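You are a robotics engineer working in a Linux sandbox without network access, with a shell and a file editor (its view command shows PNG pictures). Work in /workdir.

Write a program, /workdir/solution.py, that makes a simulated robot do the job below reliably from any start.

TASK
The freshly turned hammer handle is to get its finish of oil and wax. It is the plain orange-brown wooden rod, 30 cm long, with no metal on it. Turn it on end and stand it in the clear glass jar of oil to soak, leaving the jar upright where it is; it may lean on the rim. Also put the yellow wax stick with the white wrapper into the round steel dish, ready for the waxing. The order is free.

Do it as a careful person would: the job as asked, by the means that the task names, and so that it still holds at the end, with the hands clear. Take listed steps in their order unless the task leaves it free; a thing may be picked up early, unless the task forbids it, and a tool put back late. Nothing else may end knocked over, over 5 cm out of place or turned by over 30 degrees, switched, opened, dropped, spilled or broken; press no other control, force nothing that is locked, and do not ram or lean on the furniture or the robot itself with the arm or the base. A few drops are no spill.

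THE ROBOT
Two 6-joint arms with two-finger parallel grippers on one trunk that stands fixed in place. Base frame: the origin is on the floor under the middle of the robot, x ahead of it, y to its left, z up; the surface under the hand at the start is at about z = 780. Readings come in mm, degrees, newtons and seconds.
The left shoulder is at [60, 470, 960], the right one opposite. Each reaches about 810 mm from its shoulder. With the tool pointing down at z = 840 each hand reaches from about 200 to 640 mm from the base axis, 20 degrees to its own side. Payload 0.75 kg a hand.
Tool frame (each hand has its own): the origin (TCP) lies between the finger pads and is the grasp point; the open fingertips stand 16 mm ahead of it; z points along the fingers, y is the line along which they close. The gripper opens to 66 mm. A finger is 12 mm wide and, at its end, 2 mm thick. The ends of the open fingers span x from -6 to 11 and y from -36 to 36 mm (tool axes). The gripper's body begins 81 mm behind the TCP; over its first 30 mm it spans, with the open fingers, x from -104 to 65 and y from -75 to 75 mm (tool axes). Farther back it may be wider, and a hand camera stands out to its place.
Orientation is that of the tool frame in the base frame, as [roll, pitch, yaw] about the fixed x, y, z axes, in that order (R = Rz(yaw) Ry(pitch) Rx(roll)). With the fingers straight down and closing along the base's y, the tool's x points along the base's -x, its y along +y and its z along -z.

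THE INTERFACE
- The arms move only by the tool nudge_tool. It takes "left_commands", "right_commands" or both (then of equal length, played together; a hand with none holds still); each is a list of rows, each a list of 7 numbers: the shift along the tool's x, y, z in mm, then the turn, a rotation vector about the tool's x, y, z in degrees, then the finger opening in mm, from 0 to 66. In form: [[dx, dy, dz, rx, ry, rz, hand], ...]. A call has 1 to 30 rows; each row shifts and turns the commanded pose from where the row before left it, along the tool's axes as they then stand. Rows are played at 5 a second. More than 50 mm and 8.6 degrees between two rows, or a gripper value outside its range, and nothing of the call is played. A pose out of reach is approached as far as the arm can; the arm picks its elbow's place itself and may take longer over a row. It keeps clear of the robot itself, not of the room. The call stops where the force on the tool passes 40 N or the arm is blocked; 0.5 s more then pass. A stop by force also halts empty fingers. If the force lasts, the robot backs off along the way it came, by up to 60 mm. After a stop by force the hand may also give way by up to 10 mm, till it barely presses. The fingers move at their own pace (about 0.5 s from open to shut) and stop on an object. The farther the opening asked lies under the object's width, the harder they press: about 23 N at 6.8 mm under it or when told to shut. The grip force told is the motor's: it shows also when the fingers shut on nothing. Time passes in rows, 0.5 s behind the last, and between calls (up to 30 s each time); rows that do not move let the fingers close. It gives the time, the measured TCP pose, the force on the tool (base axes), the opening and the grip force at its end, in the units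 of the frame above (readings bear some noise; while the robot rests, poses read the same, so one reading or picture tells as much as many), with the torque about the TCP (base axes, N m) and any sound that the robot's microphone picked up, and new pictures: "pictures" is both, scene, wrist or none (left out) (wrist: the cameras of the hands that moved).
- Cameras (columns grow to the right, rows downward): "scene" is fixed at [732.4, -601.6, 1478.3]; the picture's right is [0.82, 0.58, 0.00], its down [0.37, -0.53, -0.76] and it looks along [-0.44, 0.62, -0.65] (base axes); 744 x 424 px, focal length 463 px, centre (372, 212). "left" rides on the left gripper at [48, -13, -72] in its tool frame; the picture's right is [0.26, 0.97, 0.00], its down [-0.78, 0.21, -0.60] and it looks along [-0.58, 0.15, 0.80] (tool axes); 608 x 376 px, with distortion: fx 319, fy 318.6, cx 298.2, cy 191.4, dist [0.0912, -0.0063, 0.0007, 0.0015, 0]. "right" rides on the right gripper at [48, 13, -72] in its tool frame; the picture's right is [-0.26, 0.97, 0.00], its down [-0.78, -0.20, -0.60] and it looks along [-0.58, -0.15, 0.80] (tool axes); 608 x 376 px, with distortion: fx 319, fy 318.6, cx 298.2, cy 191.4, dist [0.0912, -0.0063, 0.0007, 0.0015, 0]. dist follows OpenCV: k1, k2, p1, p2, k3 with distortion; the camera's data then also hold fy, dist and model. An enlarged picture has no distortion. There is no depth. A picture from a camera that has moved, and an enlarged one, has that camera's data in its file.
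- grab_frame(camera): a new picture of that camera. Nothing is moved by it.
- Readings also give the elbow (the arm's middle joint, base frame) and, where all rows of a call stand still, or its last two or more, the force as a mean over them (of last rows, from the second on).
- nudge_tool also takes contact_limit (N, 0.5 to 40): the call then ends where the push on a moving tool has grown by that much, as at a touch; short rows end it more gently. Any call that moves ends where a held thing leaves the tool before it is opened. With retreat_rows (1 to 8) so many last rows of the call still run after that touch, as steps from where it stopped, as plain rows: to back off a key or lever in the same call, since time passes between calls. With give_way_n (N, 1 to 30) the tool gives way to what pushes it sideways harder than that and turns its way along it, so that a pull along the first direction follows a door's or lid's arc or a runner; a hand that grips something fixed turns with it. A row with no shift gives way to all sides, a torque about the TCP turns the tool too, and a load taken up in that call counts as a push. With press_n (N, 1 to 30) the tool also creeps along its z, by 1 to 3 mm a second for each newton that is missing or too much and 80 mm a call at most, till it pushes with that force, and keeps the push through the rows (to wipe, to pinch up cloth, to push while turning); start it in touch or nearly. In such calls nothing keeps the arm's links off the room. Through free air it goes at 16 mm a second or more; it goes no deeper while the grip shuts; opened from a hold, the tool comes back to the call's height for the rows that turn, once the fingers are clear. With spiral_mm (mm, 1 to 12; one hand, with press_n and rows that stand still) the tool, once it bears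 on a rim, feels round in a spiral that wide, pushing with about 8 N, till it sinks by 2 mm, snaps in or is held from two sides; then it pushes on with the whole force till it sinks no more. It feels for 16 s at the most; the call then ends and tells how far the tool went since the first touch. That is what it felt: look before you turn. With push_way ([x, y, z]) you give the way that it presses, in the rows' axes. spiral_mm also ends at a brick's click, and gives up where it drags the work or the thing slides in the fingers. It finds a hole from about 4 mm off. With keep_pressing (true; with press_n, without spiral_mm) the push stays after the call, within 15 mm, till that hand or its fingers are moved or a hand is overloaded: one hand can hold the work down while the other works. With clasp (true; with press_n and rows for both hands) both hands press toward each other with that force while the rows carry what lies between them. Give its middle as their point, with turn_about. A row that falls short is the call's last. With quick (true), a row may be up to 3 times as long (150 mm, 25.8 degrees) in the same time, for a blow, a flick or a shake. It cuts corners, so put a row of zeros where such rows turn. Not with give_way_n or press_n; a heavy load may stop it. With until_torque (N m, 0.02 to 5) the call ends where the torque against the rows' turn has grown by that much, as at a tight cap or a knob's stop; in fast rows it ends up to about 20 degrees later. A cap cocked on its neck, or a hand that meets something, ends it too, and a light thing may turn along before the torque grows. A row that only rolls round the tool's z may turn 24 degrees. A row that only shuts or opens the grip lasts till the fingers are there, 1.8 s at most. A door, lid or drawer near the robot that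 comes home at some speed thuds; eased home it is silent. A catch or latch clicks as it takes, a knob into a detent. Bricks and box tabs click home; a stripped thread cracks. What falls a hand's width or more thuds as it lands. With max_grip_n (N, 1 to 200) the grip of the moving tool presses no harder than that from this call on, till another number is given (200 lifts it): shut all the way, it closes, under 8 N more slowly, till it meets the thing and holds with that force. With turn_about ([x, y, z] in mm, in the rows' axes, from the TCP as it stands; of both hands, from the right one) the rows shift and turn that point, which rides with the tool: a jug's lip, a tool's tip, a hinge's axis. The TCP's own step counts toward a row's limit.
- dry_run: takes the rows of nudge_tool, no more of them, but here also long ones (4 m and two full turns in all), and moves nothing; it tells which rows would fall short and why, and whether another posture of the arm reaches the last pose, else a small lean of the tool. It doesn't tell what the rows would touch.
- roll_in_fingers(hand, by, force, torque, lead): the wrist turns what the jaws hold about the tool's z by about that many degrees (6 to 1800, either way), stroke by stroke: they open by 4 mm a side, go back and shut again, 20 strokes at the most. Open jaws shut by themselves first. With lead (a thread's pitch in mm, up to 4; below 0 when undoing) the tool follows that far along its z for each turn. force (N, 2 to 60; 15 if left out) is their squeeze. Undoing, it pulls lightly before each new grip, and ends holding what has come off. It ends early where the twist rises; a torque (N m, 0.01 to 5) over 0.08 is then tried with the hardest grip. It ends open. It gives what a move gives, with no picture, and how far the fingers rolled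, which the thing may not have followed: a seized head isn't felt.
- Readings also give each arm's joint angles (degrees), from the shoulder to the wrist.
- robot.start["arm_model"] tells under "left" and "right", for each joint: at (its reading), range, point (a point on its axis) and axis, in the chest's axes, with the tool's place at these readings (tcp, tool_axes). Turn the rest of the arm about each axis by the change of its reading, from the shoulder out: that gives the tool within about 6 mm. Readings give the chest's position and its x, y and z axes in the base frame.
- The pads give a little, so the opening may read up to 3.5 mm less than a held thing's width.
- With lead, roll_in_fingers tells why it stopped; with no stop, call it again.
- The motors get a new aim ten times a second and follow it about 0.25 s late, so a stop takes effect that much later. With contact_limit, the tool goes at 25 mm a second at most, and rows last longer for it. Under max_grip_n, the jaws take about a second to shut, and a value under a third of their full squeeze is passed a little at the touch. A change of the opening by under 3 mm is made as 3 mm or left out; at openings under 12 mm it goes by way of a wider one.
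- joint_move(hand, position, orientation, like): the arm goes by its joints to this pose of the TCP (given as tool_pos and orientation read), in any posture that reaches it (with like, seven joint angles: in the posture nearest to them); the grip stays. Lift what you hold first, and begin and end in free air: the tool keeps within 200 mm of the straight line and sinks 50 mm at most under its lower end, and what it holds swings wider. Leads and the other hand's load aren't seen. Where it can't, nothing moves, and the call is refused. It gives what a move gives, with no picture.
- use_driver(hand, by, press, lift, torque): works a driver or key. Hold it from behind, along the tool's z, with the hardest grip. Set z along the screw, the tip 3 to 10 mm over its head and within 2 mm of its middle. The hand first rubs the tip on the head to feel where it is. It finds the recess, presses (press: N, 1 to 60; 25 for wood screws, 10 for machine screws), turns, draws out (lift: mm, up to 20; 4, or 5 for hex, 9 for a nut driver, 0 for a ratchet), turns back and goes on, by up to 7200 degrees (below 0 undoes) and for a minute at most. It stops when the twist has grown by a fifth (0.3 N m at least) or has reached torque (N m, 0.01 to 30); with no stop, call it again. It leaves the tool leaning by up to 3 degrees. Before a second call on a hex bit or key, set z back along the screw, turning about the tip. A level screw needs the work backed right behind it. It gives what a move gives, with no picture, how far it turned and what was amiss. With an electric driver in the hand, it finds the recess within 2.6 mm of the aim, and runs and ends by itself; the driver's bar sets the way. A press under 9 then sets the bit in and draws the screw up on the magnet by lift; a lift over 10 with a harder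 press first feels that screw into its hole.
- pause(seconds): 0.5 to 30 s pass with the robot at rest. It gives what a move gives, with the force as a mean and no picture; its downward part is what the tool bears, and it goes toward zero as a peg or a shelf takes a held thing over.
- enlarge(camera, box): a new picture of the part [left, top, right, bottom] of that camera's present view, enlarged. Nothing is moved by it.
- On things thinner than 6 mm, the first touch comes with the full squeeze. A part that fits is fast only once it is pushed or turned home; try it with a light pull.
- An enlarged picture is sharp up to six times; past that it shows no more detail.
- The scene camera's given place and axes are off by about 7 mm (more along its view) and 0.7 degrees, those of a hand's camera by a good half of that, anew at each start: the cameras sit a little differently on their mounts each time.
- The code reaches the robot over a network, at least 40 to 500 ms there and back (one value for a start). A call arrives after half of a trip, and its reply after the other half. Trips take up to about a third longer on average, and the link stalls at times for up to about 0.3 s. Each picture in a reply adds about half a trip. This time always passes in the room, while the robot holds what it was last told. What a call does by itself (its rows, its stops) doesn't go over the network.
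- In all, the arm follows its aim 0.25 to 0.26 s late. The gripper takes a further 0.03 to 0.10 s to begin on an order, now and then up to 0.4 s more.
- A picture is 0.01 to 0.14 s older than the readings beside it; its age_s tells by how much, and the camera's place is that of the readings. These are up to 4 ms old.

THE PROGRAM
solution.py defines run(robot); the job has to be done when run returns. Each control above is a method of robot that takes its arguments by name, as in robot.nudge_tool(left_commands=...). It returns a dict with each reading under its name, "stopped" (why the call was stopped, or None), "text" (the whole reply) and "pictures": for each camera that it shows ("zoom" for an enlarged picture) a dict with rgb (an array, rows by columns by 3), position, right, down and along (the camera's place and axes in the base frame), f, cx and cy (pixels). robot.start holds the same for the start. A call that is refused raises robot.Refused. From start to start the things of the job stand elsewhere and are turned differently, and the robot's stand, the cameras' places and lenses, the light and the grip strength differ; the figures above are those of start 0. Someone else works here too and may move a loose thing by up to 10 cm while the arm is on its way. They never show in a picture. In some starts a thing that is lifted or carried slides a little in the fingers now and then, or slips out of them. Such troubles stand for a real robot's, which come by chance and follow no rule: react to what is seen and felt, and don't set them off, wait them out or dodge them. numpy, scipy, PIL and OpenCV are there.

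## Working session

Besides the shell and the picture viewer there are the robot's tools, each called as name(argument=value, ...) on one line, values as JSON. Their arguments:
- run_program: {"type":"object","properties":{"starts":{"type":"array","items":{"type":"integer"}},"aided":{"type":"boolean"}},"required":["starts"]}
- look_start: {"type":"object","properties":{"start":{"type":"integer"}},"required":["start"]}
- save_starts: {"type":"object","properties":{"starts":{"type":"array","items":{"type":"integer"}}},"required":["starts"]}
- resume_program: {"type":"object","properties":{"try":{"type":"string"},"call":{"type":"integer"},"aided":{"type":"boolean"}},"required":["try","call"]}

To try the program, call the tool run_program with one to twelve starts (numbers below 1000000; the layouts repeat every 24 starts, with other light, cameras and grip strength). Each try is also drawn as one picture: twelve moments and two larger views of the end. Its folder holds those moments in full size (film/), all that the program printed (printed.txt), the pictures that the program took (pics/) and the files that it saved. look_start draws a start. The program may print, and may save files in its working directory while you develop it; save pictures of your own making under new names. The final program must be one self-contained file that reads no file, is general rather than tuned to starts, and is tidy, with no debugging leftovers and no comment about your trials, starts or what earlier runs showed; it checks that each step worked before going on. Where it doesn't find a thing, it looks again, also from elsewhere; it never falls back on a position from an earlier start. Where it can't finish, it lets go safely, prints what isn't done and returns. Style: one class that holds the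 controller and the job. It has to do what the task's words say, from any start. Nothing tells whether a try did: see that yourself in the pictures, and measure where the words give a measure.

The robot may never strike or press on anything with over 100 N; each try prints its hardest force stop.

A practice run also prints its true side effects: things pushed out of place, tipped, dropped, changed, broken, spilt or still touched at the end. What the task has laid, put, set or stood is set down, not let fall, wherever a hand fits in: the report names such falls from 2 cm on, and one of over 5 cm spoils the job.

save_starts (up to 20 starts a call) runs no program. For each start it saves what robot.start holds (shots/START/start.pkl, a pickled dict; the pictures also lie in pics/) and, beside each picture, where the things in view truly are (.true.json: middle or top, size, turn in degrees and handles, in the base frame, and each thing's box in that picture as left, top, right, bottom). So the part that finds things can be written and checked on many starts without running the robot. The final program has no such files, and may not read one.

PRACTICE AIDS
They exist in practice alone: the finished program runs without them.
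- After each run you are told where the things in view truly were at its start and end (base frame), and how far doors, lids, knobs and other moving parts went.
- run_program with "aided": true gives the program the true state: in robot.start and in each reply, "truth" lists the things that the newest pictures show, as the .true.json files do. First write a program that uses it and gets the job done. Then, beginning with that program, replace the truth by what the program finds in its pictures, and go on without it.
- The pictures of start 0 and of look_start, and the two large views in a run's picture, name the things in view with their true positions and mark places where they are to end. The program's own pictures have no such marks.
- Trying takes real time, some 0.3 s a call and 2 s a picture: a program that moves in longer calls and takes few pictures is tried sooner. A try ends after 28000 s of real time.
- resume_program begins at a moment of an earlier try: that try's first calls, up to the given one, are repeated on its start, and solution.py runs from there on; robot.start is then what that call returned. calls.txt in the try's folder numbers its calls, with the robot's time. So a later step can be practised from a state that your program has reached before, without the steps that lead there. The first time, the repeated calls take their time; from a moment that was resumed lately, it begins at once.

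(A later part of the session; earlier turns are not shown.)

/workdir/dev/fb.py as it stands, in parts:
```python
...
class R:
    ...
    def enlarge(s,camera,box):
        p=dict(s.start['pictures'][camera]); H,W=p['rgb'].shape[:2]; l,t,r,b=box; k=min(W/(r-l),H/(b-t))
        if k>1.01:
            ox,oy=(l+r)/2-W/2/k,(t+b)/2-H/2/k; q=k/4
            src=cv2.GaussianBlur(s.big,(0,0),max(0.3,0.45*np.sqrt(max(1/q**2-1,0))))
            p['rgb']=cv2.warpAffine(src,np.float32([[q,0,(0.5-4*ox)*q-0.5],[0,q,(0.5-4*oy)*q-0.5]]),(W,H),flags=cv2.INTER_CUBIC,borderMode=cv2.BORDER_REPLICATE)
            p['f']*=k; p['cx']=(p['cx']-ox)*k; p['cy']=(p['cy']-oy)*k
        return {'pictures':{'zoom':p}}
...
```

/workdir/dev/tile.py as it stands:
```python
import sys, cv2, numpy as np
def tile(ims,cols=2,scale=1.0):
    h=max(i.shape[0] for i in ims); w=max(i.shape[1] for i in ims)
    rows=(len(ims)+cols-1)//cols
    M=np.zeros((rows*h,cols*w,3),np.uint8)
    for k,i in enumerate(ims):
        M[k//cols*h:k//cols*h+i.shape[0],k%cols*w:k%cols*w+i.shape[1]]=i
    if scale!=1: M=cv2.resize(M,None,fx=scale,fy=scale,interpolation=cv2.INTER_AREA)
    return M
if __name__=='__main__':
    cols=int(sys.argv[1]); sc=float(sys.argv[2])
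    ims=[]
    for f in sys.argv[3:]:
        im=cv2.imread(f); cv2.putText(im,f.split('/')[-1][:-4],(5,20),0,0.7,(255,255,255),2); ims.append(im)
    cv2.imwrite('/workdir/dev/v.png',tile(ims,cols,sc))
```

```bash
cd /workdir; ls runs | tail -20; cat dev/wrap.py; cat runs/029_start133/log.txt | cut -c1-220 | head -150
```

```text
028_start140
028_start141
028_start142
028_start143
028_start144
029_start113
029_start131
029_start133
029_start137
029_start140
029_start143
029_start145
029_start146
029_start147
029_start148
029_start149
029_start150
030_start140
031_start140
032_start140


# ---- development wrapper
import copy, pickle, time, traceback
np.set_printoptions(precision=1, suppress=True, linewidth=200)
TRUE = {'hammer handle': 'handle', 'wax stick': 'wax', 'jar of finishing oil': 'jar', 'steel oil dish': 'dish'}
MOSAIC = False
LOG = open('log.txt', 'w')
def log(*a): print(*a, file=LOG, flush=True)
class Spy:
    def __init__(self, robot):
        self.r = robot; self.start = robot.start; self.Refused = robot.Refused; self.n = 0; self.pics = []; self.truth = {}; self.last = robot.start
    def __getattr__(self, name):
        def call(**k):
            try: r = getattr(self.r, name)(**k)
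            except self.Refused as e:
                log('   refused', name, str(e)[:200]); raise
            self.n += 1
            if name == 'enlarge':
                p = dict(r['pictures']['zoom']); p['rgb'] = cv2.imencode('.png', p['rgb'])[1]; self.pics.append(p)
                for t in r.get('truth') or []:
                    if t['name'] in TRUE: self.truth[TRUE[t['name']]] = t
            else:
                self.last = r
                if r['stopped']: log(f'   #{self.n} stopped:', r['stopped'][:90])
                if 'sound' in r: log(f'   #{self.n} sound', r['sound'])
            return r
        return call
class Debug(FinishingJob):
    records = []; fits = []; count = 0
    def refine(self, view, shape, guess, play, reach=5.0):
        fit = super().refine(view, shape, guess, play, reach); self.fits.append((shape, view.pose.copy(), fit)); return fit
    def traced(self, method, *a):
        state = copy.deepcopy({k: v for k, v in self.__dict__.items() if k not in ('robot', 'overview')})
        self.robot.pics = []; self.fits.clear(); self.robot.truth = {}
        out = None
        try:
            self.depth += 1; out = getattr(super(), method)(*a); return out
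        finally:
            self.depth -= 1
            a = tuple(None if isinstance(x, SimpleNamespace) else x for x in a); self.records.append((method, a, state, list(self.robot.pics), dict(self.robot.truth))); k = len(self.records) - 1
            names = {id(s): n for n, s in SHAPES.items()}
            log(f'[{k}] #{self.robot.n} {method}{a} -> {out}:', ' '.join(f'{f.view.camera[0]}:{names.get(id(s), "f")[0]} {f.score:.2f}/{f.seen:.2f}' for s, _, f in self.fits))
            ims = {}
            for s, P, f in self.fits:
                v = copy.copy(f.view); v.pose = P
                if id(f.view) not in ims:
                    im = v.rgb[..., ::-1].copy(); im[v.clear == 0] = im[v.clear == 0] // 2 + np.uint8([50, 0, 0]); ims[id(f.view)] = im
                for u in self.project(v, place(f.pose, self.outline(v, s, f.pose, 4.0)[0]))[0]:
                    if abs(u).max() < 5000: cv2.circle(ims[id(f.view)], (int(u[0] * 4), int(u[1] * 4)), 4, (255, 255, 0) if f.score > .45 else (0, 0, 255), -1, 16, 2)
            for j, im in enumerate(ims.values()): cv2.imwrite(f'd{k:02d}_{j}.jpg', im)
            if method == 'look':
                log('      bias', *[f'{h[0]} {a_.shift} {np.degrees(Rotation.from_matrix(a_.twist).as_rotvec())}' for h, a_ in self.arms.items()])
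                if self.load:
                    n = self.load.name; v = STICKS[n].vessel; T = self.robot.truth; X = self.things[n]
                    log('      held', self.load.held[:3, 3], 'axis', self.load.held[:3, 0] * 100, 'rel', X[:3, 3] - self.things[v][:3, 3], 'dir', X[:3, 0] * 100,
                        *(['TRUE', np.array(T[n]['centre']) - [*T[v]['centre'][:2], TABLE], T[n]['tilt'], T[n]['yaw']] if n in T and v in T else []))
    def look(self, wanted, cameras, landmarks=False): return self.traced('look', wanted, cameras, landmarks)
    def calibrate(self, *a): return self.traced('calibrate', *a)
    def refresh(self): return self.traced('refresh') if not self.inner else super().refresh()
    inner = False
    def in_vessel(self, camera, name, rival=0): return super().in_vessel(camera, name, rival) if self.depth else self.traced('in_vessel', camera, name, rival)
    depth = 0
    def find(self, name, whole=None):
        out = self.traced('find', name, whole)
        if name in self.things: log('      at', self.things[name][:3, 3], self.things[name][:3, 0] * 100, name in self.done)
    def choose_grasp(self, name):
        t = time.time(); h, g, f = super().choose_grasp(name); z = g[:3, 2]
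        log(f'GRASP {name} {h} at {g[0,3]:.0f} tilt {np.degrees(np.arcsin(z[0])):.0f} lean {np.degrees(np.arctan2(z[1],-z[2])):.0f} x{np.sign(g[0,0])} flip {f} {time.time()-t:.1f}s'); return h, g, f
    def push(self, hand, shift, spin=np.zeros(3), step=15.0):
        a = self.arms[hand].reading; r = super().push(hand, shift, spin, step); d, w = offset(a, self.arms[hand].reading)
        log(f'   #{self.robot.n} push {hand[0]} {shift} {np.degrees(spin)} got {d} {np.degrees(w)} F {np.array(self.robot.last[hand+"_ft_force"])} gap {self.arms[hand].gap} z {self.tool(hand)[2,3]:.1f}'); return r
    def swing(self, hand, joints):
        r = super().swing(hand, joints); log(f'   #{self.robot.n} swing {hand[0]} {joints} -> {self.arms[hand].joints - joints} at {self.tool(hand)[:3,3]} gap {self.arms[hand].gap} t {self.robot.last["clock"]}'); return r
    def set_fingers(self, hand, opening):
        super().set_fingers(hand, opening); log(f'   #{self.robot.n} fingers {hand[0]} {opening} -> {self.arms[hand].gap} {self.robot.last[hand+"_grasp_force"]}')
    def attempt(self, step, *a):
        def logged(*b):
            try: return step(*b)
            except Exception as e:
                log('SETBACK', repr(e)); raise
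        return super().attempt(logged, *a)
    def follow(self, hand, joints):
        r = super().follow(hand, joints); log(f'   #{self.robot.n} follow {hand[0]} {joints} -> {self.arms[hand].joints - joints} at {self.tool(hand)[:3,3]} gap {self.arms[hand].gap} {r}'); return r
    def choose_spot(self, onward):
        r = super().choose_spot(onward); log('SPOT', onward, round(r[0], 1)); return r
    def nearest_berth(self):
        s, f = super().nearest_berth(); X = s[2] @ self.load.held
        log('      berth', X[:3, 0] * 100, 'cost', self.strain(self.load.hand, s, self.load.name)[0]); return s, f
    def put(self): log('PUT'); return super().put()
    def lay_down(self, *a): log('LAY', a[0][:2, 3], a[0][:2, 0] * 100); return super().lay_down(*a)
    def set_down(self, *a): log('SET DOWN'); return super().set_down(*a)
def run(robot):
    if MOSAIC:
        H, W = robot.start['pictures']['scene']['rgb'].shape[:2]; tiles = []
        for j in range(4):
            for i in range(4):
                p = dict(robot.enlarge(camera='scene', box=[i * W // 4, j * H // 4, (i + 1) * W // 4, (j + 1) * H // 4])['pictures']['zoom']); p['rgb'] = cv2.imencode('.jpg', p['rgb'][..., ::-1], [1, 97])[1]; tiles.append(p)
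        pickle.dump((dict(robot.start), tiles), open('mosaic.pkl', 'wb'))
    J = Debug(Spy(robot)); t = time.time(); c = time.process_time()
    try: J.run()
    except Exception: log(traceback.format_exc()); print(traceback.format_exc()[-700:])
    log('END', J.robot.last['clock'], 'calls', J.robot.n, 'real', round(time.time() - t), 'cpu', round(time.process_time() - c))
    pickle.dump(J.records, open('records.pkl', 'wb'))
[0] #1 calibrate('left',) -> None: l:f 0.79/0.50 l:f 0.70/0.52 l:f 0.91/0.56 l:f 0.91/0.56 l:f 0.91/0.56 l:f 0.90/0.56 l:f 0.68/0.65
[1] #2 calibrate('right',) -> None: r:f 0.91/0.54 r:f 0.91/0.54 r:f 0.91/0.54 r:f 0.91/0.54 r:f 0.91/0.54 r:f 0.71/0.62 r:f 0.67/0.66
[2] #4 find('dish', None) -> None: s:d 0.88/1.00
      at [449.7 116.5 780. ] [100.   0.   0.] False
[3] #9 find('wax', None) -> None: s:w 0.68/1.00 s:w 0.22/1.00 s:w 0.28/1.00 s:w 0.24/1.00 s:w 0.28/0.78 s:w 0.19/0.80 s:w 0.40/1.00 s:w 0.19/1.00 s:w 0.21/1.00 s:w 0.21/1.00 s:w 0.14/1.00
      at [ 602.5 -119.9  791. ] [66.7 74.5  0. ] False
[4] #13 find('jar', None) -> None: s:j 0.62/1.00 s:j 0.29/0.97 s:j 0.45/1.00 s:j 0.34/1.00
      at [627.   -9.8 780. ] [100.   0.   0.] False
[5] #15 find('handle', None) -> None: s:h 0.98/1.00 s:h 0.69/1.00 s:h 0.06/1.00 s:h 0.06/1.00
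      at [ 391.1 -252.4  796.3] [ -1.4 100.    0. ] False
[6] #16 look({}, ['left'], True) -> True: l:d 0.90/1.00 l:d 0.20/1.00 l:d 0.18/0.89 l:w 0.59/0.34 l:j 0.78/1.00 l:j 0.63/1.00 l:j 0.53/0.66 l:h 0.84/0.38
      bias l [-8.2  5.9 -2.7] [1.9 0.1 2. ] r [0. 0. 0.] [0. 0. 0.]
[7] #17 look({}, ['right'], True) -> True: r:d 0.19/0.10 r:d 0.16/0.10 r:d 0.14/0.27 r:w 0.76/1.00 r:j 0.56/0.25 r:j 0.37/0.63 r:j 0.51/0.57 r:h 0.96/1.00
      bias l [-8.2  5.9 -2.7] [1.9 0.1 2. ] r [ 5.1 13.6  3. ] [ 2.3 -0.  -4.8]
GRASP wax right at 10 tilt 20 lean 0 x-1.0 flip 0 2.0s
   #18 swing l [ 27.6 -25.7 106.9  -1.9  98.9   4.3] -> [ 0.1 -1.  -0.2  0.1  0.2  0.3] at [ 246.5  380.8 1104.7] gap 66.0 t 19.1
   #19 fingers r 44 -> 43.9 0.0
   #20 swing r [ 28.4  40.4  57.    9.7  61.5 -18.7] -> [ 0.1 -1.7  0.8 -0.2  0.3  0.1] at [ 583.7 -141.3  942.5] gap 43.9 t 22.7
[8] #24 refresh() -> False: s:d 0.86/1.00 s:w 0.69/1.00 s:w 0.22/1.00 s:j 0.60/1.00 s:h 0.98/0.97 s:h 0.69/0.98
   #25 push r [ -1.3  -0.9 -65.9] [-2.7  4.8 -0.1] got [ -0.4  -0.4 -64.6] [-2.6  4.6 -0. ] F [-22.5 -12.    0.1] gap 43.9 z 877.9
[9] #26 look({'wax': 17.5}, ['right'], True) -> True: r:w 0.81/0.86 r:d 0.17/0.11 r:d 0.00/0.06 r:d 0.00/0.02 r:j 0.35/0.68 r:j 0.47/0.35 r:j 0.50/0.47 r:h 0.00/0.00
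      bias l [-8.2  5.9 -2.7] [1.9 0.1 2. ] r [-4.3 13.9 -7.5] [ 1.9  0.  -7.4]
   #27 push r [ 31.2  24.2 -30.7] [ 0.1  0.5 -2.8] got [ 32.4  21.7 -32.3] [-0.1  0.2 -2.8] F [-30.8 -17.   -0.2] gap 43.9 z 835.1
   #28 push r [-1.2  2.5  0. ] [ 0.  0. -0.] got [-0.4  2.7 -0.2] [-0.  -0.  -0.1] F [-30.4 -18.3  -2.2] gap 43.9 z 834.9
[10] #29 look({'wax': 17.5}, ['right'], True) -> True: r:w 0.77/0.69 r:d 0.00/0.00 r:j 0.35/0.18 r:h 0.00/0.00
      bias l [-8.2  5.9 -2.7] [1.9 0.1 2. ] r [-4.8 13.3 -6.6] [ 2.  -0.6 -7.2]
   #30 push r [  4.    5.3 -34.2] [ 0. -0.  0.] got [  2.6   4.2 -34.6] [-0.1  0.6  0.1] F [-28.4 -16.5   3.2] gap 43.9 z 801.2
   #31 fingers r 0 -> 0.0 25.8
   #32 fingers r 44 -> 43.9 0.1
SETBACK RuntimeError('the fingers got no good hold of the wax')
   #33 push r [-25.6 -30.7  79. ] [-0.4  0.2  0.5] got [-26.2 -28.1  63.4] [-1.1  1.3  0.4] F [27.4 15.1 -3. ] gap 43.9 z 861.0
   #34 swing r [ 19.5 -27.3 107.2   2.  100.6   2.1] -> [-0.  -0.9 -0.2  0.2 -0.3 -0.5] at [ 249.  -380.2 1104.7] gap 43.9 t 41.8
[11] #36 find('dish', None) -> None: s:d 0.85/1.00
      at [449.6 116.4 780. ] [100.   0.   0.] False
[12] #39 find('wax', None) -> None: s:w 0.26/1.00 s:w 0.11/1.00 s:w 0.86/1.00 s:w 0.19/1.00 s:w 0.20/1.00 s:w 0.14/1.00 s:w 0.16/1.00
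      at [583.3 -94.3 791. ] [99.6 -9.   0. ] False
[13] #40 find('jar', None) -> None: s:j 0.67/1.00
      at [628.3  -9.4 780. ] [100.   0.   0.] False
[14] #42 find('handle', None) -> None: s:h 0.98/1.00 s:h 0.67/1.00 s:h 0.15/1.00 s:h 0.11/1.00
      at [ 391.  -252.4  796.3] [ -1.5 100.    0. ] False
GRASP wax right at 20 tilt 20 lean 12 x-1.0 flip 0 2.9s
   #42 fingers r 44 -> 43.9 0.0
   #43 swing r [35.2 35.3 67.2 -1.8 49.4 47.7] -> [-0.  -1.8  0.9 -0.1  0.3 -0.2] at [ 562.1 -111.6  945.2] gap 43.9 t 51.9
[15] #47 refresh() -> False: s:d 0.86/1.00 s:w 0.89/1.00 s:w 0.17/1.00 s:j 0.66/1.00 s:h 0.99/0.79 s:h 0.76/0.77
   #48 push r [ -0.5   0.4 -65.7] [-3.1  4.7  0. ] got [ -0.3   1.  -65.4] [-2.9  4.6 -0. ] F [-19.1 -13.7  -0.9] gap 43.9 z 879.8
[16] #49 look({'wax': 17.5}, ['right'], True) -> True: r:w 0.76/0.81 r:d 0.00/0.00 r:d 0.00/0.00 r:d 0.00/0.00 r:j 0.38/0.46 r:j 0.38/0.43 r:j 0.40/0.40 r:h 0.00/0.00
      bias l [-8.2  5.9 -2.7] [1.9 0.1 2. ] r [-7.7 10.9  7. ] [ 1.9  2.9 -6.4]
   #50 push r [ 47.    7.4 -43.4] [-0.4 -2.4 -2.3] got [ 46.5   9.  -43.2] [-0.  -2.4 -2.1] F [-23.6 -16.2   0.4] gap 43.9 z 840.6
[17] #51 look({'wax': 17.5}, ['right'], True) -> True: r:w 0.66/0.61 r:d 0.00/0.00 r:j 0.16/0.16 r:h 0.00/0.00
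      bias l [-8.2  5.9 -2.7] [1.9 0.1 2. ] r [-8.7 12.9  3.5] [-1.1  5.1 -9.3]
   #52 push r [  8.8   2.9 -32.9] [-2.6 -2.6 -5.1] got [  9.8   2.4 -29.5] [-2.7 -2.8 -5.2] F [-25.6 -18.1   7.1] gap 44.1 z 807.6
   #53 push r [-1.   0.5 -3.4] [0. 0. 0.] got [1.1 1.3 0.2] [ 0.1 -0.5 -0.1] F [5.5 3.  8.8] gap 44.1 z 807.8
   #54 push r [-2.1 -0.8 -3.6] [-0.  0.  0.] got [-0.2  0.  -0.1] [-0.  -0.5  0.3] F [16.1 12.7 10.4] gap 43.9 z 807.7
   #55 push r [-1.9 -0.8 -3.5] [-0.  0. -0.] got [-0.2 -0.1  0. ] [ 0.1 -0.4  0. ] F [16.1 11.7 13.1] gap 43.9 z 807.7
   #56 push r [0. 0. 7.] [0. 0. 0.] got [-0.1 -0.6 -0.1] [0. 0. 0.] F [15.5 11.3  5.1] gap 43.4 z 807.6
   #57 fingers r 0 -> 21.1 33.1
   #58 fingers r 44 -> 43.4 0.0
SETBACK RuntimeError('the fingers got no good hold of the wax')
   #59 push r [-40.3 -15.6  71.5] [-0.1  3.3  0.3] got [-42.5 -23.1  44.5] [-1.4  5.6 -0.2] F [19.9 15.2 -5.5] gap 44.1 z 852.6
   #60 push r [ 2.2  7.5 27. ] [ 1.4 -2.3  0.5] got [-0.1  5.  21.5] [ 0.6 -1.3  0.4] F [ 2.8  1.1 -7.6] gap 44.1 z 874.1
   #61 swing r [ 22.4 -30.5 111.6  -1.3  93.9   6.5] -> [ 0.  -1.1 -0.3  0.  -0.3  0.1] at [ 249.  -380.4 1105.8] gap 44.1 t 76.4
[18] #63 find('dish', None) -> None: s:d 0.86/1.00
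      at [449.7 116.5 780. ] [100.   0.   0.] False
[19] #65 find('wax', None) -> None: s:w 0.82/1.00 s:w 0.15/1.00 s:w 0.17/1.00 s:w 0.15/1.00 s:w 0.16/1.00
      at [ 577.7 -110.8  791. ] [ 92.7 -37.4   0. ] False
[20] #66 find('jar', None) -> None: s:j 0.67/1.00
      at [628.3  -9.4 780. ] [100.   0.   0.] False
[21] #68 find('handle', None) -> None: s:h 0.98/1.00 s:h 0.70/1.00 s:h 0.15/1.00 s:h 0.11/1.00
      at [ 391.1 -252.4  796.3] [ -1.5 100.    0. ] False
GRASP wax right at 20 tilt 10 lean 12 x-1.0 flip 0 4.2s
   #68 fingers r 44 -> 44.1 0.0
   #69 swing r [33.5 37.9 61.  -0.4 58.6 61.3] -> [-0.1 -1.8  1.   0.1  0.3 -0.4] at [ 566.8 -126.5  944.9] gap 44.1 t 85.7
[22] #73 refresh() -> False: s:d 0.85/1.00 s:w 0.85/1.00 s:w 0.06/1.00 s:j 0.66/1.00 s:h 0.99/0.88 s:h 0.74/0.88
   #74 push r [ -1.5   0.6 -65.9] [-3.   4.8 -0.3] got [ -1.1   1.4 -63. ] [-2.6  4.3 -0.4] F [-10.   -7.1   2.1] gap 44.1 z 881.9
[23] #75 look({'wax': 17.5}, ['right'], True) -> True: r:w 0.87/0.76 r:d 0.00/0.00 r:d 0.00/0.00 r:d 0.00/0.00 r:j 0.28/0.20 r:j 0.38/0.39 r:j 0.38/0.37 r:h 0.00/0.00
      bias l [-8.2  5.9 -2.7] [1.9 0.1 2. ] r [-6.2 10.3  6.8] [ 1.5  2.3 -6.4]
   #76 push r [ 37.1   1.  -45.8] [-1.7 -1.  -2.3] got [ 35.1   3.5 -49.4] [-1.7 -0.6 -2.1] F [-26.4 -16.6   0.5] gap 44.1 z 836.3
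   #77 push r [ 2.  -2.5  0. ] [-0. -0. -0.] got [ 1.6 -2.   0.4] [-0.   0.  -0.3] F [-22.2 -12.8   0.3] gap 44.1 z 836.7
[24] #78 look({'wax': 17.5}, ['right'], True) -> True: r:w 0.81/0.69 r:d 0.00/0.00 r:j 0.21/0.19 r:h 0.00/0.00
      bias l [-8.2  5.9 -2.7] [1.9 0.1 2. ] r [-7.  13.3  4.7] [ 1.8  3.9 -5.5]
   #79 push r [  5.    2.7 -32.9] [-0.6 -2.1  0.7] got [  8.9   1.  -25.5] [-0.2 -2.4  0.5] F [11.3  7.8 11.6] gap 44.5 z 809.1
   #80 push r [-3.9  1.7 -7.4] [-0.  0.  0.] got [-0.5  0.1  0. ] [-0.2 -0.8  0.2] F [14.1  8.9 16.1] gap 44.5 z 809.1
   #81 push r [0. 0. 7.] [0. 0. 0.] got [-0.4 -0.2  0.1] [0. 0. 0.] F [-0.6 -0.7  8.1] gap 44.2 z 809.2
   #82 fingers r 0 -> 21.1 32.5
   #83 fingers r 44 -> 43.4 0.1
SETBACK RuntimeError('the fingers got no good hold of the wax')
   #84 push r [-32.6  -7.   69.6] [-0.6  1.6 -0.1] got [-37.3 -10.3  41. ] [-2.2  4.  -0. ] F [23.  14.5 -5. ] gap 44.2 z 850.5
   #85 push r [ 4.7  3.3 28.6] [ 1.6 -2.4 -0.1] got [ 1.8  2.3 22.6] [ 1.  -1.3 -0.4] F [-2.5 -2.5 -9. ] gap 44.2 z 873.1
   #86 swing r [ 19.3 -30.1 111.4   2.   94.9   0.1] -> [ 0.  -1.  -0.2 -0.  -0.3  0.2] at [ 249.  -380.7 1105.5] gap 44.2 t 109.0
[25] #88 find('dish', None) -> None: s:d 0.86/1.00
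      at [449.7 116.4 780. ] [100.   0.   0.] False
[26] #90 find('wax', None) -> None: s:w 0.91/1.00 s:w 0.11/1.00 s:w 0.17/1.00 s:w 0.14/1.00 s:w 0.15/1.00
      at [ 572.5 -113.5  791. ] [ 92.6 -37.7   0. ] False
[27] #91 find('jar', None) -> None: s:j 0.66/1.00
      at [628.4  -9.4 780. ] [100.   0.   0.] False
[28] #93 find('handle', None) -> None: s:h 0.98/1.00 s:h 0.66/1.00 s:h 0.14/1.00 s:h 0.07/1.00
      at [ 391.1 -252.4  796.3] [ -1.5 100.    0. ] False
GRASP wax right at 20 tilt 20 lean 12 x-1.0 flip 0 3.2s
   #93 fingers r 44 -> 44.2 0.1
   #94 swing r [ 37.6  32.4  72.4 -11.6  49.2  72.2] -> [-0.  -1.8  0.8  0.2  0.6 -0.2] at [ 547.1 -123.4  943.3] gap 44.2 t 118.3
[29] #98 refresh() -> False: s:d 0.87/1.00 s:w 0.91/1.00 s:w 0.10/1.00 s:j 0.65/1.00 s:h 0.98/0.64 s:h 0.70/0.64
   #99 push r [ -0.4   0.2 -63.8] [-3.4  4.2  0. ] got [  0.4   1.3 -62.5] [-3.1  3.7  0.1] F [-16.4 -14.   -0.3] gap 44.2 z 880.8
[30] #100 look({'wax': 17.5}, ['right'], True) -> True: r:w 0.87/0.77 r:d 0.00/0.00 r:d 0.00/0.00 r:d 0.00/0.00 r:j 0.28/0.18 r:j 0.21/0.14 r:j 0.34/0.35 r:h 0.00/0.00
      bias l [-8.2  5.9 -2.7] [1.9 0.1 2. ] r [-8.  11.8  7.9] [ 1.3  1.7 -6.4]
   #101 push r [ 46.7  -4.3 -45.3] [-1.4 -0.3 -2.5] got [ 44.3  -4.  -45.7] [-1.1 -0.4 -2.1] F [-21.4 -14.9   0.3] gap 44.2 z 840.0
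[31] #102 look({'wax': 17.5}, ['right'], True) -> True: r:w 0.91/0.62 r:d 0.00/0.00 r:j 0.19/0.15 r:h 0.00/0.00
      bias l [-8.2  5.9 -2.7] [1.9 0.1 2. ] r [-8.  14.7  5.6] [ 1.5  3.  -5.9]
   #103 push r [ 11.3   1.  -37.5] [-1.5 -2.9 -0.4] got [ 11.7   1.9 -28.5] [-1.8 -2.9 -0.7] F [-21.2 -13.6  13.7] gap 44.9 z 809.2
   #104 push r [0. 0. 7.] [0. 0. 0.] got [0.2 0.1 0.1] [0. 0. 0.] F [-20.4 -14.2   4.3] gap 44.4 z 809.3
SETBACK RuntimeError('the right hand stays 9 mm short of its goal')
   #105 push r [-43.9  -0.2  70.3] [1.  1.6 0.7] got [-40.   -1.4  49. ] [0.1 2.3 0.6] F [19.8 13.7 -5.5] gap 44.2 z 858.3
   #106 push r [-3.9  1.2 21.3] [ 1.  -0.8  0.1] got [-4.2  1.  22.1] [ 1.1 -0.4 -0. ] F [19.1 14.1 -4.3] gap 44.2 z 880.4
   #107 swing r [ 19.2 -29.5 111.2   1.6  95.4   0.3] -> [ 0.3 -1.  -0.3 -0.1 -0.4  0.4] at [ 249.3 -380.1 1105.2] gap 44.2 t 135.8
[32] #109 find('dish', None) -> None: s:d 0.86/1.00
      at [449.7 116.4 780. ] [100.   0.   0.] False
[33] #111 find('wax', None) -> None: s:w 0.89/1.00 s:w 0.08/1.00 s:w 0.22/1.00 s:w 0.21/1.00 s:w 0.16/1.00
      at [ 572.4 -113.5  791. ] [ 92.6 -37.7   0. ] False
[34] #112 find('jar', None) -> None: s:j 0.67/1.00
      at [628.3  -9.4 780. ] [100.   0.   0.] False
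[35] #114 find('handle', None) -> None: s:h 0.98/1.00 s:h 0.67/1.00 s:h 0.14/1.00 s:h 0.09/1.00
      at [ 391.  -252.4  796.3] [ -1.5 100.    0. ] False
GRASP wax right at -10 tilt 0 lean 12 x-1.0 flip 0 0.9s
   #114 fingers r 44 -> 44.2 0.0
   #115 swing r [31.9 39.  58.6  9.1 65.9 56.1] -> [-0.1 -1.5  0.3 -0.1  0.9 -0.5] at [ 548.  -123.4  942.2] gap 44.2 t 144.9
[36] #119 refresh() -> False: s:d 0.86/1.00 s:w 0.91/1.00 s:w 0.11/1.00 s:j 0.65/1.00 s:h 0.98/0.84 s:h 0.74/0.84
   #120 push r [ -2.    0.8 -64.2] [-2.7  4.7 -0.4] got [ -2.6   2.7 -64.5] [-2.5  4.4 -0.7] F [-20.8 -13.8  -0.7] gap 44.2 z 877.7
[37] #121 look({'wax': 17.5}, ['right'], True) -> True: r:w 0.84/1.00 r:d 0.00/0.00 r:d 0.00/0.00 r:d 0.00/0.00 r:j 0.37/0.39 r:j 0.35/0.29 r:j 0.29/0.41 r:h 0.00/0.00
      bias l [-8.2  5.9 -2.7] [1.9 0.1 2. ] r [-4.7 15.1  2.4] [ 4.7  0.2 -6.5]
   #122 push r [ 28.4  -1.9 -38.2] [ 2.2 -0.5 -1.5] got [ 27.4  -1.9 -38.4] [ 2.3 -0.2 -1.6] F [-15.6  -7.8   2.6] gap 44.2 z 838.7
[38] #123 look({'wax': 17.5}, ['right'], True) -> True: r:w 0.91/0.85 r:d 0.00/0.00 r:j 0.14/0.11 r:h 0.00/0.00
      bias l [-8.2  5.9 -2.7] [1.9 0.1 2. ] r [-7.2 13.6  4.1] [ 3.4  1.7 -6.3]
   #124 push r [  1.8  10.3 -43.7] [-2.1 -1.   0. ] got [  3.4   8.4 -32. ] [-1.5 -1.5 -0.1] F [-23.2 -15.6  15.3] gap 45.0 z 808.4
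   #125 push r [0. 0. 7.] [0. 0. 0.] got [0.  0.  0.1] [-0.1  0.  -0. ] F [-22.7 -15.5   7.6] gap 44.5 z 808.5
SETBACK RuntimeError('the right hand stays 12 mm short of its goal')
   #126 push r [-17.9  -8.4  69.5] [-0.5  0.5  0.2] got [-19.1  -8.   45.3] [-1.6  1.8  0.5] F [ 8.4  5.4 -4.9] gap 44.2 z 853.8
   #127 push r [ 1.2 -0.4 24.2] [ 1.2 -1.3 -0.3] got [ 0.   0.4 20.1] [ 0.7 -0.6 -0.2] F [ 1.2  0.8 -8.4] gap 44.2 z 873.9
   #128 swing r [ 17.9 -28.6 110.3   3.5  96.8  -0.3] -> [ 0.3 -1.  -0.2 -0.1 -0.2  0.5] at [ 248.  -379.5 1105. ] gap 44.2 t 162.5
[39] #130 find('dish', None) -> None: s:d 0.86/1.00
      at [449.7 116.5 780. ] [100.   0.   0.] False
[40] #132 find('wax', None) -> None: s:w 0.92/1.00 s:w 0.14/1.00 s:w 0.22/1.00 s:w 0.16/1.00 s:w 0.17/1.00
      at [ 570.5 -112.9  791. ] [ 93.6 -35.3   0. ] False
[41] #133 find('jar', None) -> None: s:j 0.67/1.00
      at [628.3  -9.4 780. ] [100.   0.   0.] False
[42] #135 find('handle', None) -> None: s:h 0.97/1.00 s:h 0.67/1.00 s:h 0.12/1.00 s:h 0.09/1.00
      at [ 391.  -252.5  796.3] [ -1.5 100.    0. ] False
GRASP wax right at 0 tilt 10 lean 12 x1.0 flip 0 0.8s
   #135 fingers r 44 -> 44.2 0.0
   #136 swing r [  34.2   39.8   56.9   -2.9   64.7 -118.1] -> [-0.1 -2.   1.2  0.1 -0.   0.3] at [ 562.8 -129.3  943.7] gap 44.2 t 171.8
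[43] #140 refresh() -> False: s:d 0.87/1.00 s:w 0.91/1.00 s:w 0.11/1.00 s:j 0.65/1.00 s:h 0.98/0.77 s:h 0.74/0.77
   #141 push r [ -1.1  -0.1 -65.6] [-3.4  4.6  0.4] got [ -0.3   0.7 -64.3] [-3.3  4.3  0.5] F [-20.4 -15.7  -1.6] gap 44.2 z 879.4
```

```bash
cd /workdir; ls runs/029_start133 | head -80; python3 dev/tile.py 2 1 runs/029_start133/d09_0.jpg runs/029_start133/d10_0.jpg runs/029_start133/d17_0.jpg runs/029_start133/d38_0.jpg
```

```text
calls.txt
d00_0.jpg
d01_0.jpg
d02_0.jpg
d03_0.jpg
d03_1.jpg
d03_2.jpg
d03_3.jpg
d03_4.jpg
d04_0.jpg
d04_1.jpg
d04_2.jpg
d04_3.jpg
d05_0.jpg
d05_1.jpg
d06_0.jpg
d07_0.jpg
d08_0.jpg
d08_1.jpg
d08_2.jpg
d08_3.jpg
d09_0.jpg
d10_0.jpg
d11_0.jpg
d12_0.jpg
d12_1.jpg
d12_2.jpg
d13_0.jpg
d14_0.jpg
d14_1.jpg
d15_0.jpg
d15_1.jpg
d15_2.jpg
d15_3.jpg
d16_0.jpg
d17_0.jpg
d18_0.jpg
d19_0.jpg
d19_1.jpg
d20_0.jpg
d21_0.jpg
d21_1.jpg
d22_0.jpg
d22_1.jpg
d22_2.jpg
d22_3.jpg
d23_0.jpg
d24_0.jpg
d25_0.jpg
d26_0.jpg
d26_1.jpg
d27_0.jpg
d28_0.jpg
d28_1.jpg
d29_0.jpg
d29_1.jpg
d29_2.jpg
d29_3.jpg
d30_0.jpg
d31_0.jpg
d32_0.jpg
d33_0.jpg
d33_1.jpg
d34_0.jpg
d35_0.jpg
d35_1.jpg
d36_0.jpg
d36_1.jpg
d36_2.jpg
d36_3.jpg
d37_0.jpg
d38_0.jpg
d39_0.jpg
d40_0.jpg
d40_1.jpg
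d41_0.jpg
d42_0.jpg
d42_1.jpg
d43_0.jpg
d43_1.jpg
```

View /workdir/dev/v.png

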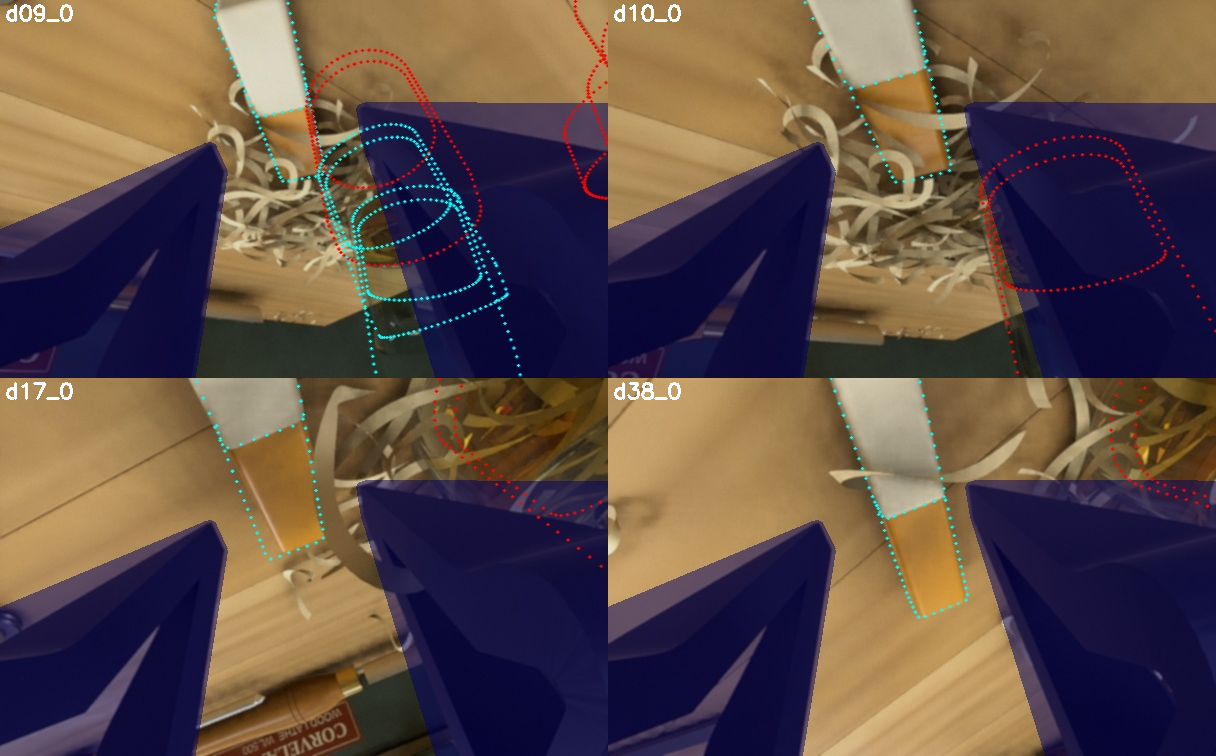

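```bash
cd /workdir; sed -n 24,36p runs/029_start133/calls.txt | cut -c1-200; cat > solution.py <<'E'
import numpy as np, cv2
def run(robot):
    def show(tag):
        for cam in ('scene','right'):
            r = robot.grab_frame(camera=cam)
            for t in r.get('truth') or []:
                if 'wax' in t['name']: print(tag, cam, {k:v for k,v in t.items() if k!='box'})
        print(r['right_tool_pos'], r['right_orientation'], r['right_finger_gap'])
    show('a')
    robot.enlarge(camera='scene', box=[330,150,520,260])
    for g in (36,30,24,18,0):
        r = robot.nudge_tool(right_commands=[[0,0,0,0,0,0,g]]*3)
        show(g)
E
```

```text
24 24.5 s enlarge
25 27.0 s nudge_tool
26 27.3 s enlarge
27 29.8 s nudge_tool
28 30.9 s nudge_tool
29 31.2 s enlarge
30 33.6 s nudge_tool
31 35.4 s nudge_tool
32 37.2 s nudge_tool
33 39.4 s nudge_tool
34 41.8 s joint_move
35 42.1 s enlarge
36 42.6 s enlarge
```

resume_program(try="029_start133", call=30, aided=true)

```text
start 133: the program crashed; ended at 35 s after 2 calls; force stops 0; side effects: wax stick is still touched; picture: runs/033_start133/film.png
truly, at the start (base frame, mm): hammer handle middle [393.0, -270.0, 796.0], turned 0.0 degrees; jar of finishing oil middle [630.0, -21.0, 835.0], turned 161.0 degrees; wax stick middle [606.0, -133.0, 791.0], turned 48.0 degrees; steel oil dish middle [452.0, 104.0, 803.0], turned 118.0 degrees; centre punch middle [517.0, -328.0, 786.0], turned -86.0 degrees
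truly, at the end (base frame, mm): hammer handle middle [393.0, -270.0, 796.0], turned 0.0 degrees; jar of finishing oil middle [632.0, -20.0, 835.0], turned 164.0 degrees; wax stick middle [561.0, -116.0, 793.0], turned -32.0 degrees; steel oil dish middle [452.0, 104.0, 803.0], turned 118.0 degrees; caliper leg middle [596.0, -311.0, 784.0], turned to -0.0 degrees (shut 0.0, open 45.0); outside calipers middle [645.0, -336.0, 781.0], turned -90.0 degrees; centre punch middle [517.0, -328.0, 786.0], turned -86.0 degrees; roughing gouge middle [876.0, -230.0, 799.0], turned 91.0 degrees; spindle gouge middle [812.0, -421.0, 796.0], turned 88.0 degrees; fine sanding block middle [620.0, -540.0, 795.0], turned -78.0 degrees; coarse sanding block middle [530.0, -540.0, 795.0], turned -94.0 degrees; pencil middle [713.0, -563.0, 784.0], turned -96.0 degrees
truly, parts that move: caliper leg turns from 0 (shut) to 45 (open) degrees: 0 at the start, 0 to 0 on the way, -0 at the end; banjo lock lever turns from 0 (shut) to 50 (open) degrees: -0 at the start, -0 to -0 on the way, -0 at the end
a scene {'name': 'wax stick', 'centre': [572.0, -142.0, 796.0], 'size': [100.0, 25.0, 22.0], 'yaw': 30.0, 'tilt': 4, 'foot_top_z': [781.0, 810.0]}
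a right {'name': 'wax stick', 'centre': [561.0, -116.0, 793.0], 'size': [100.0, 25.0, 22.0], 'yaw': -32.0, 'tilt': 11, 'foot_top_z': [780.0, 806.0]}
Traceback (most recent call last):
  File "solution.py", line 9, in run
    show('a')
    ~~~~^^^^^
  File "solution.py", line 8, in show
    print(r['right_tool_pos'], r['right_orientation'], r['right_finger_gap'])
          ~^^^^^^^^^^^^^^^^^^
KeyError: 'right_tool_pos'
```

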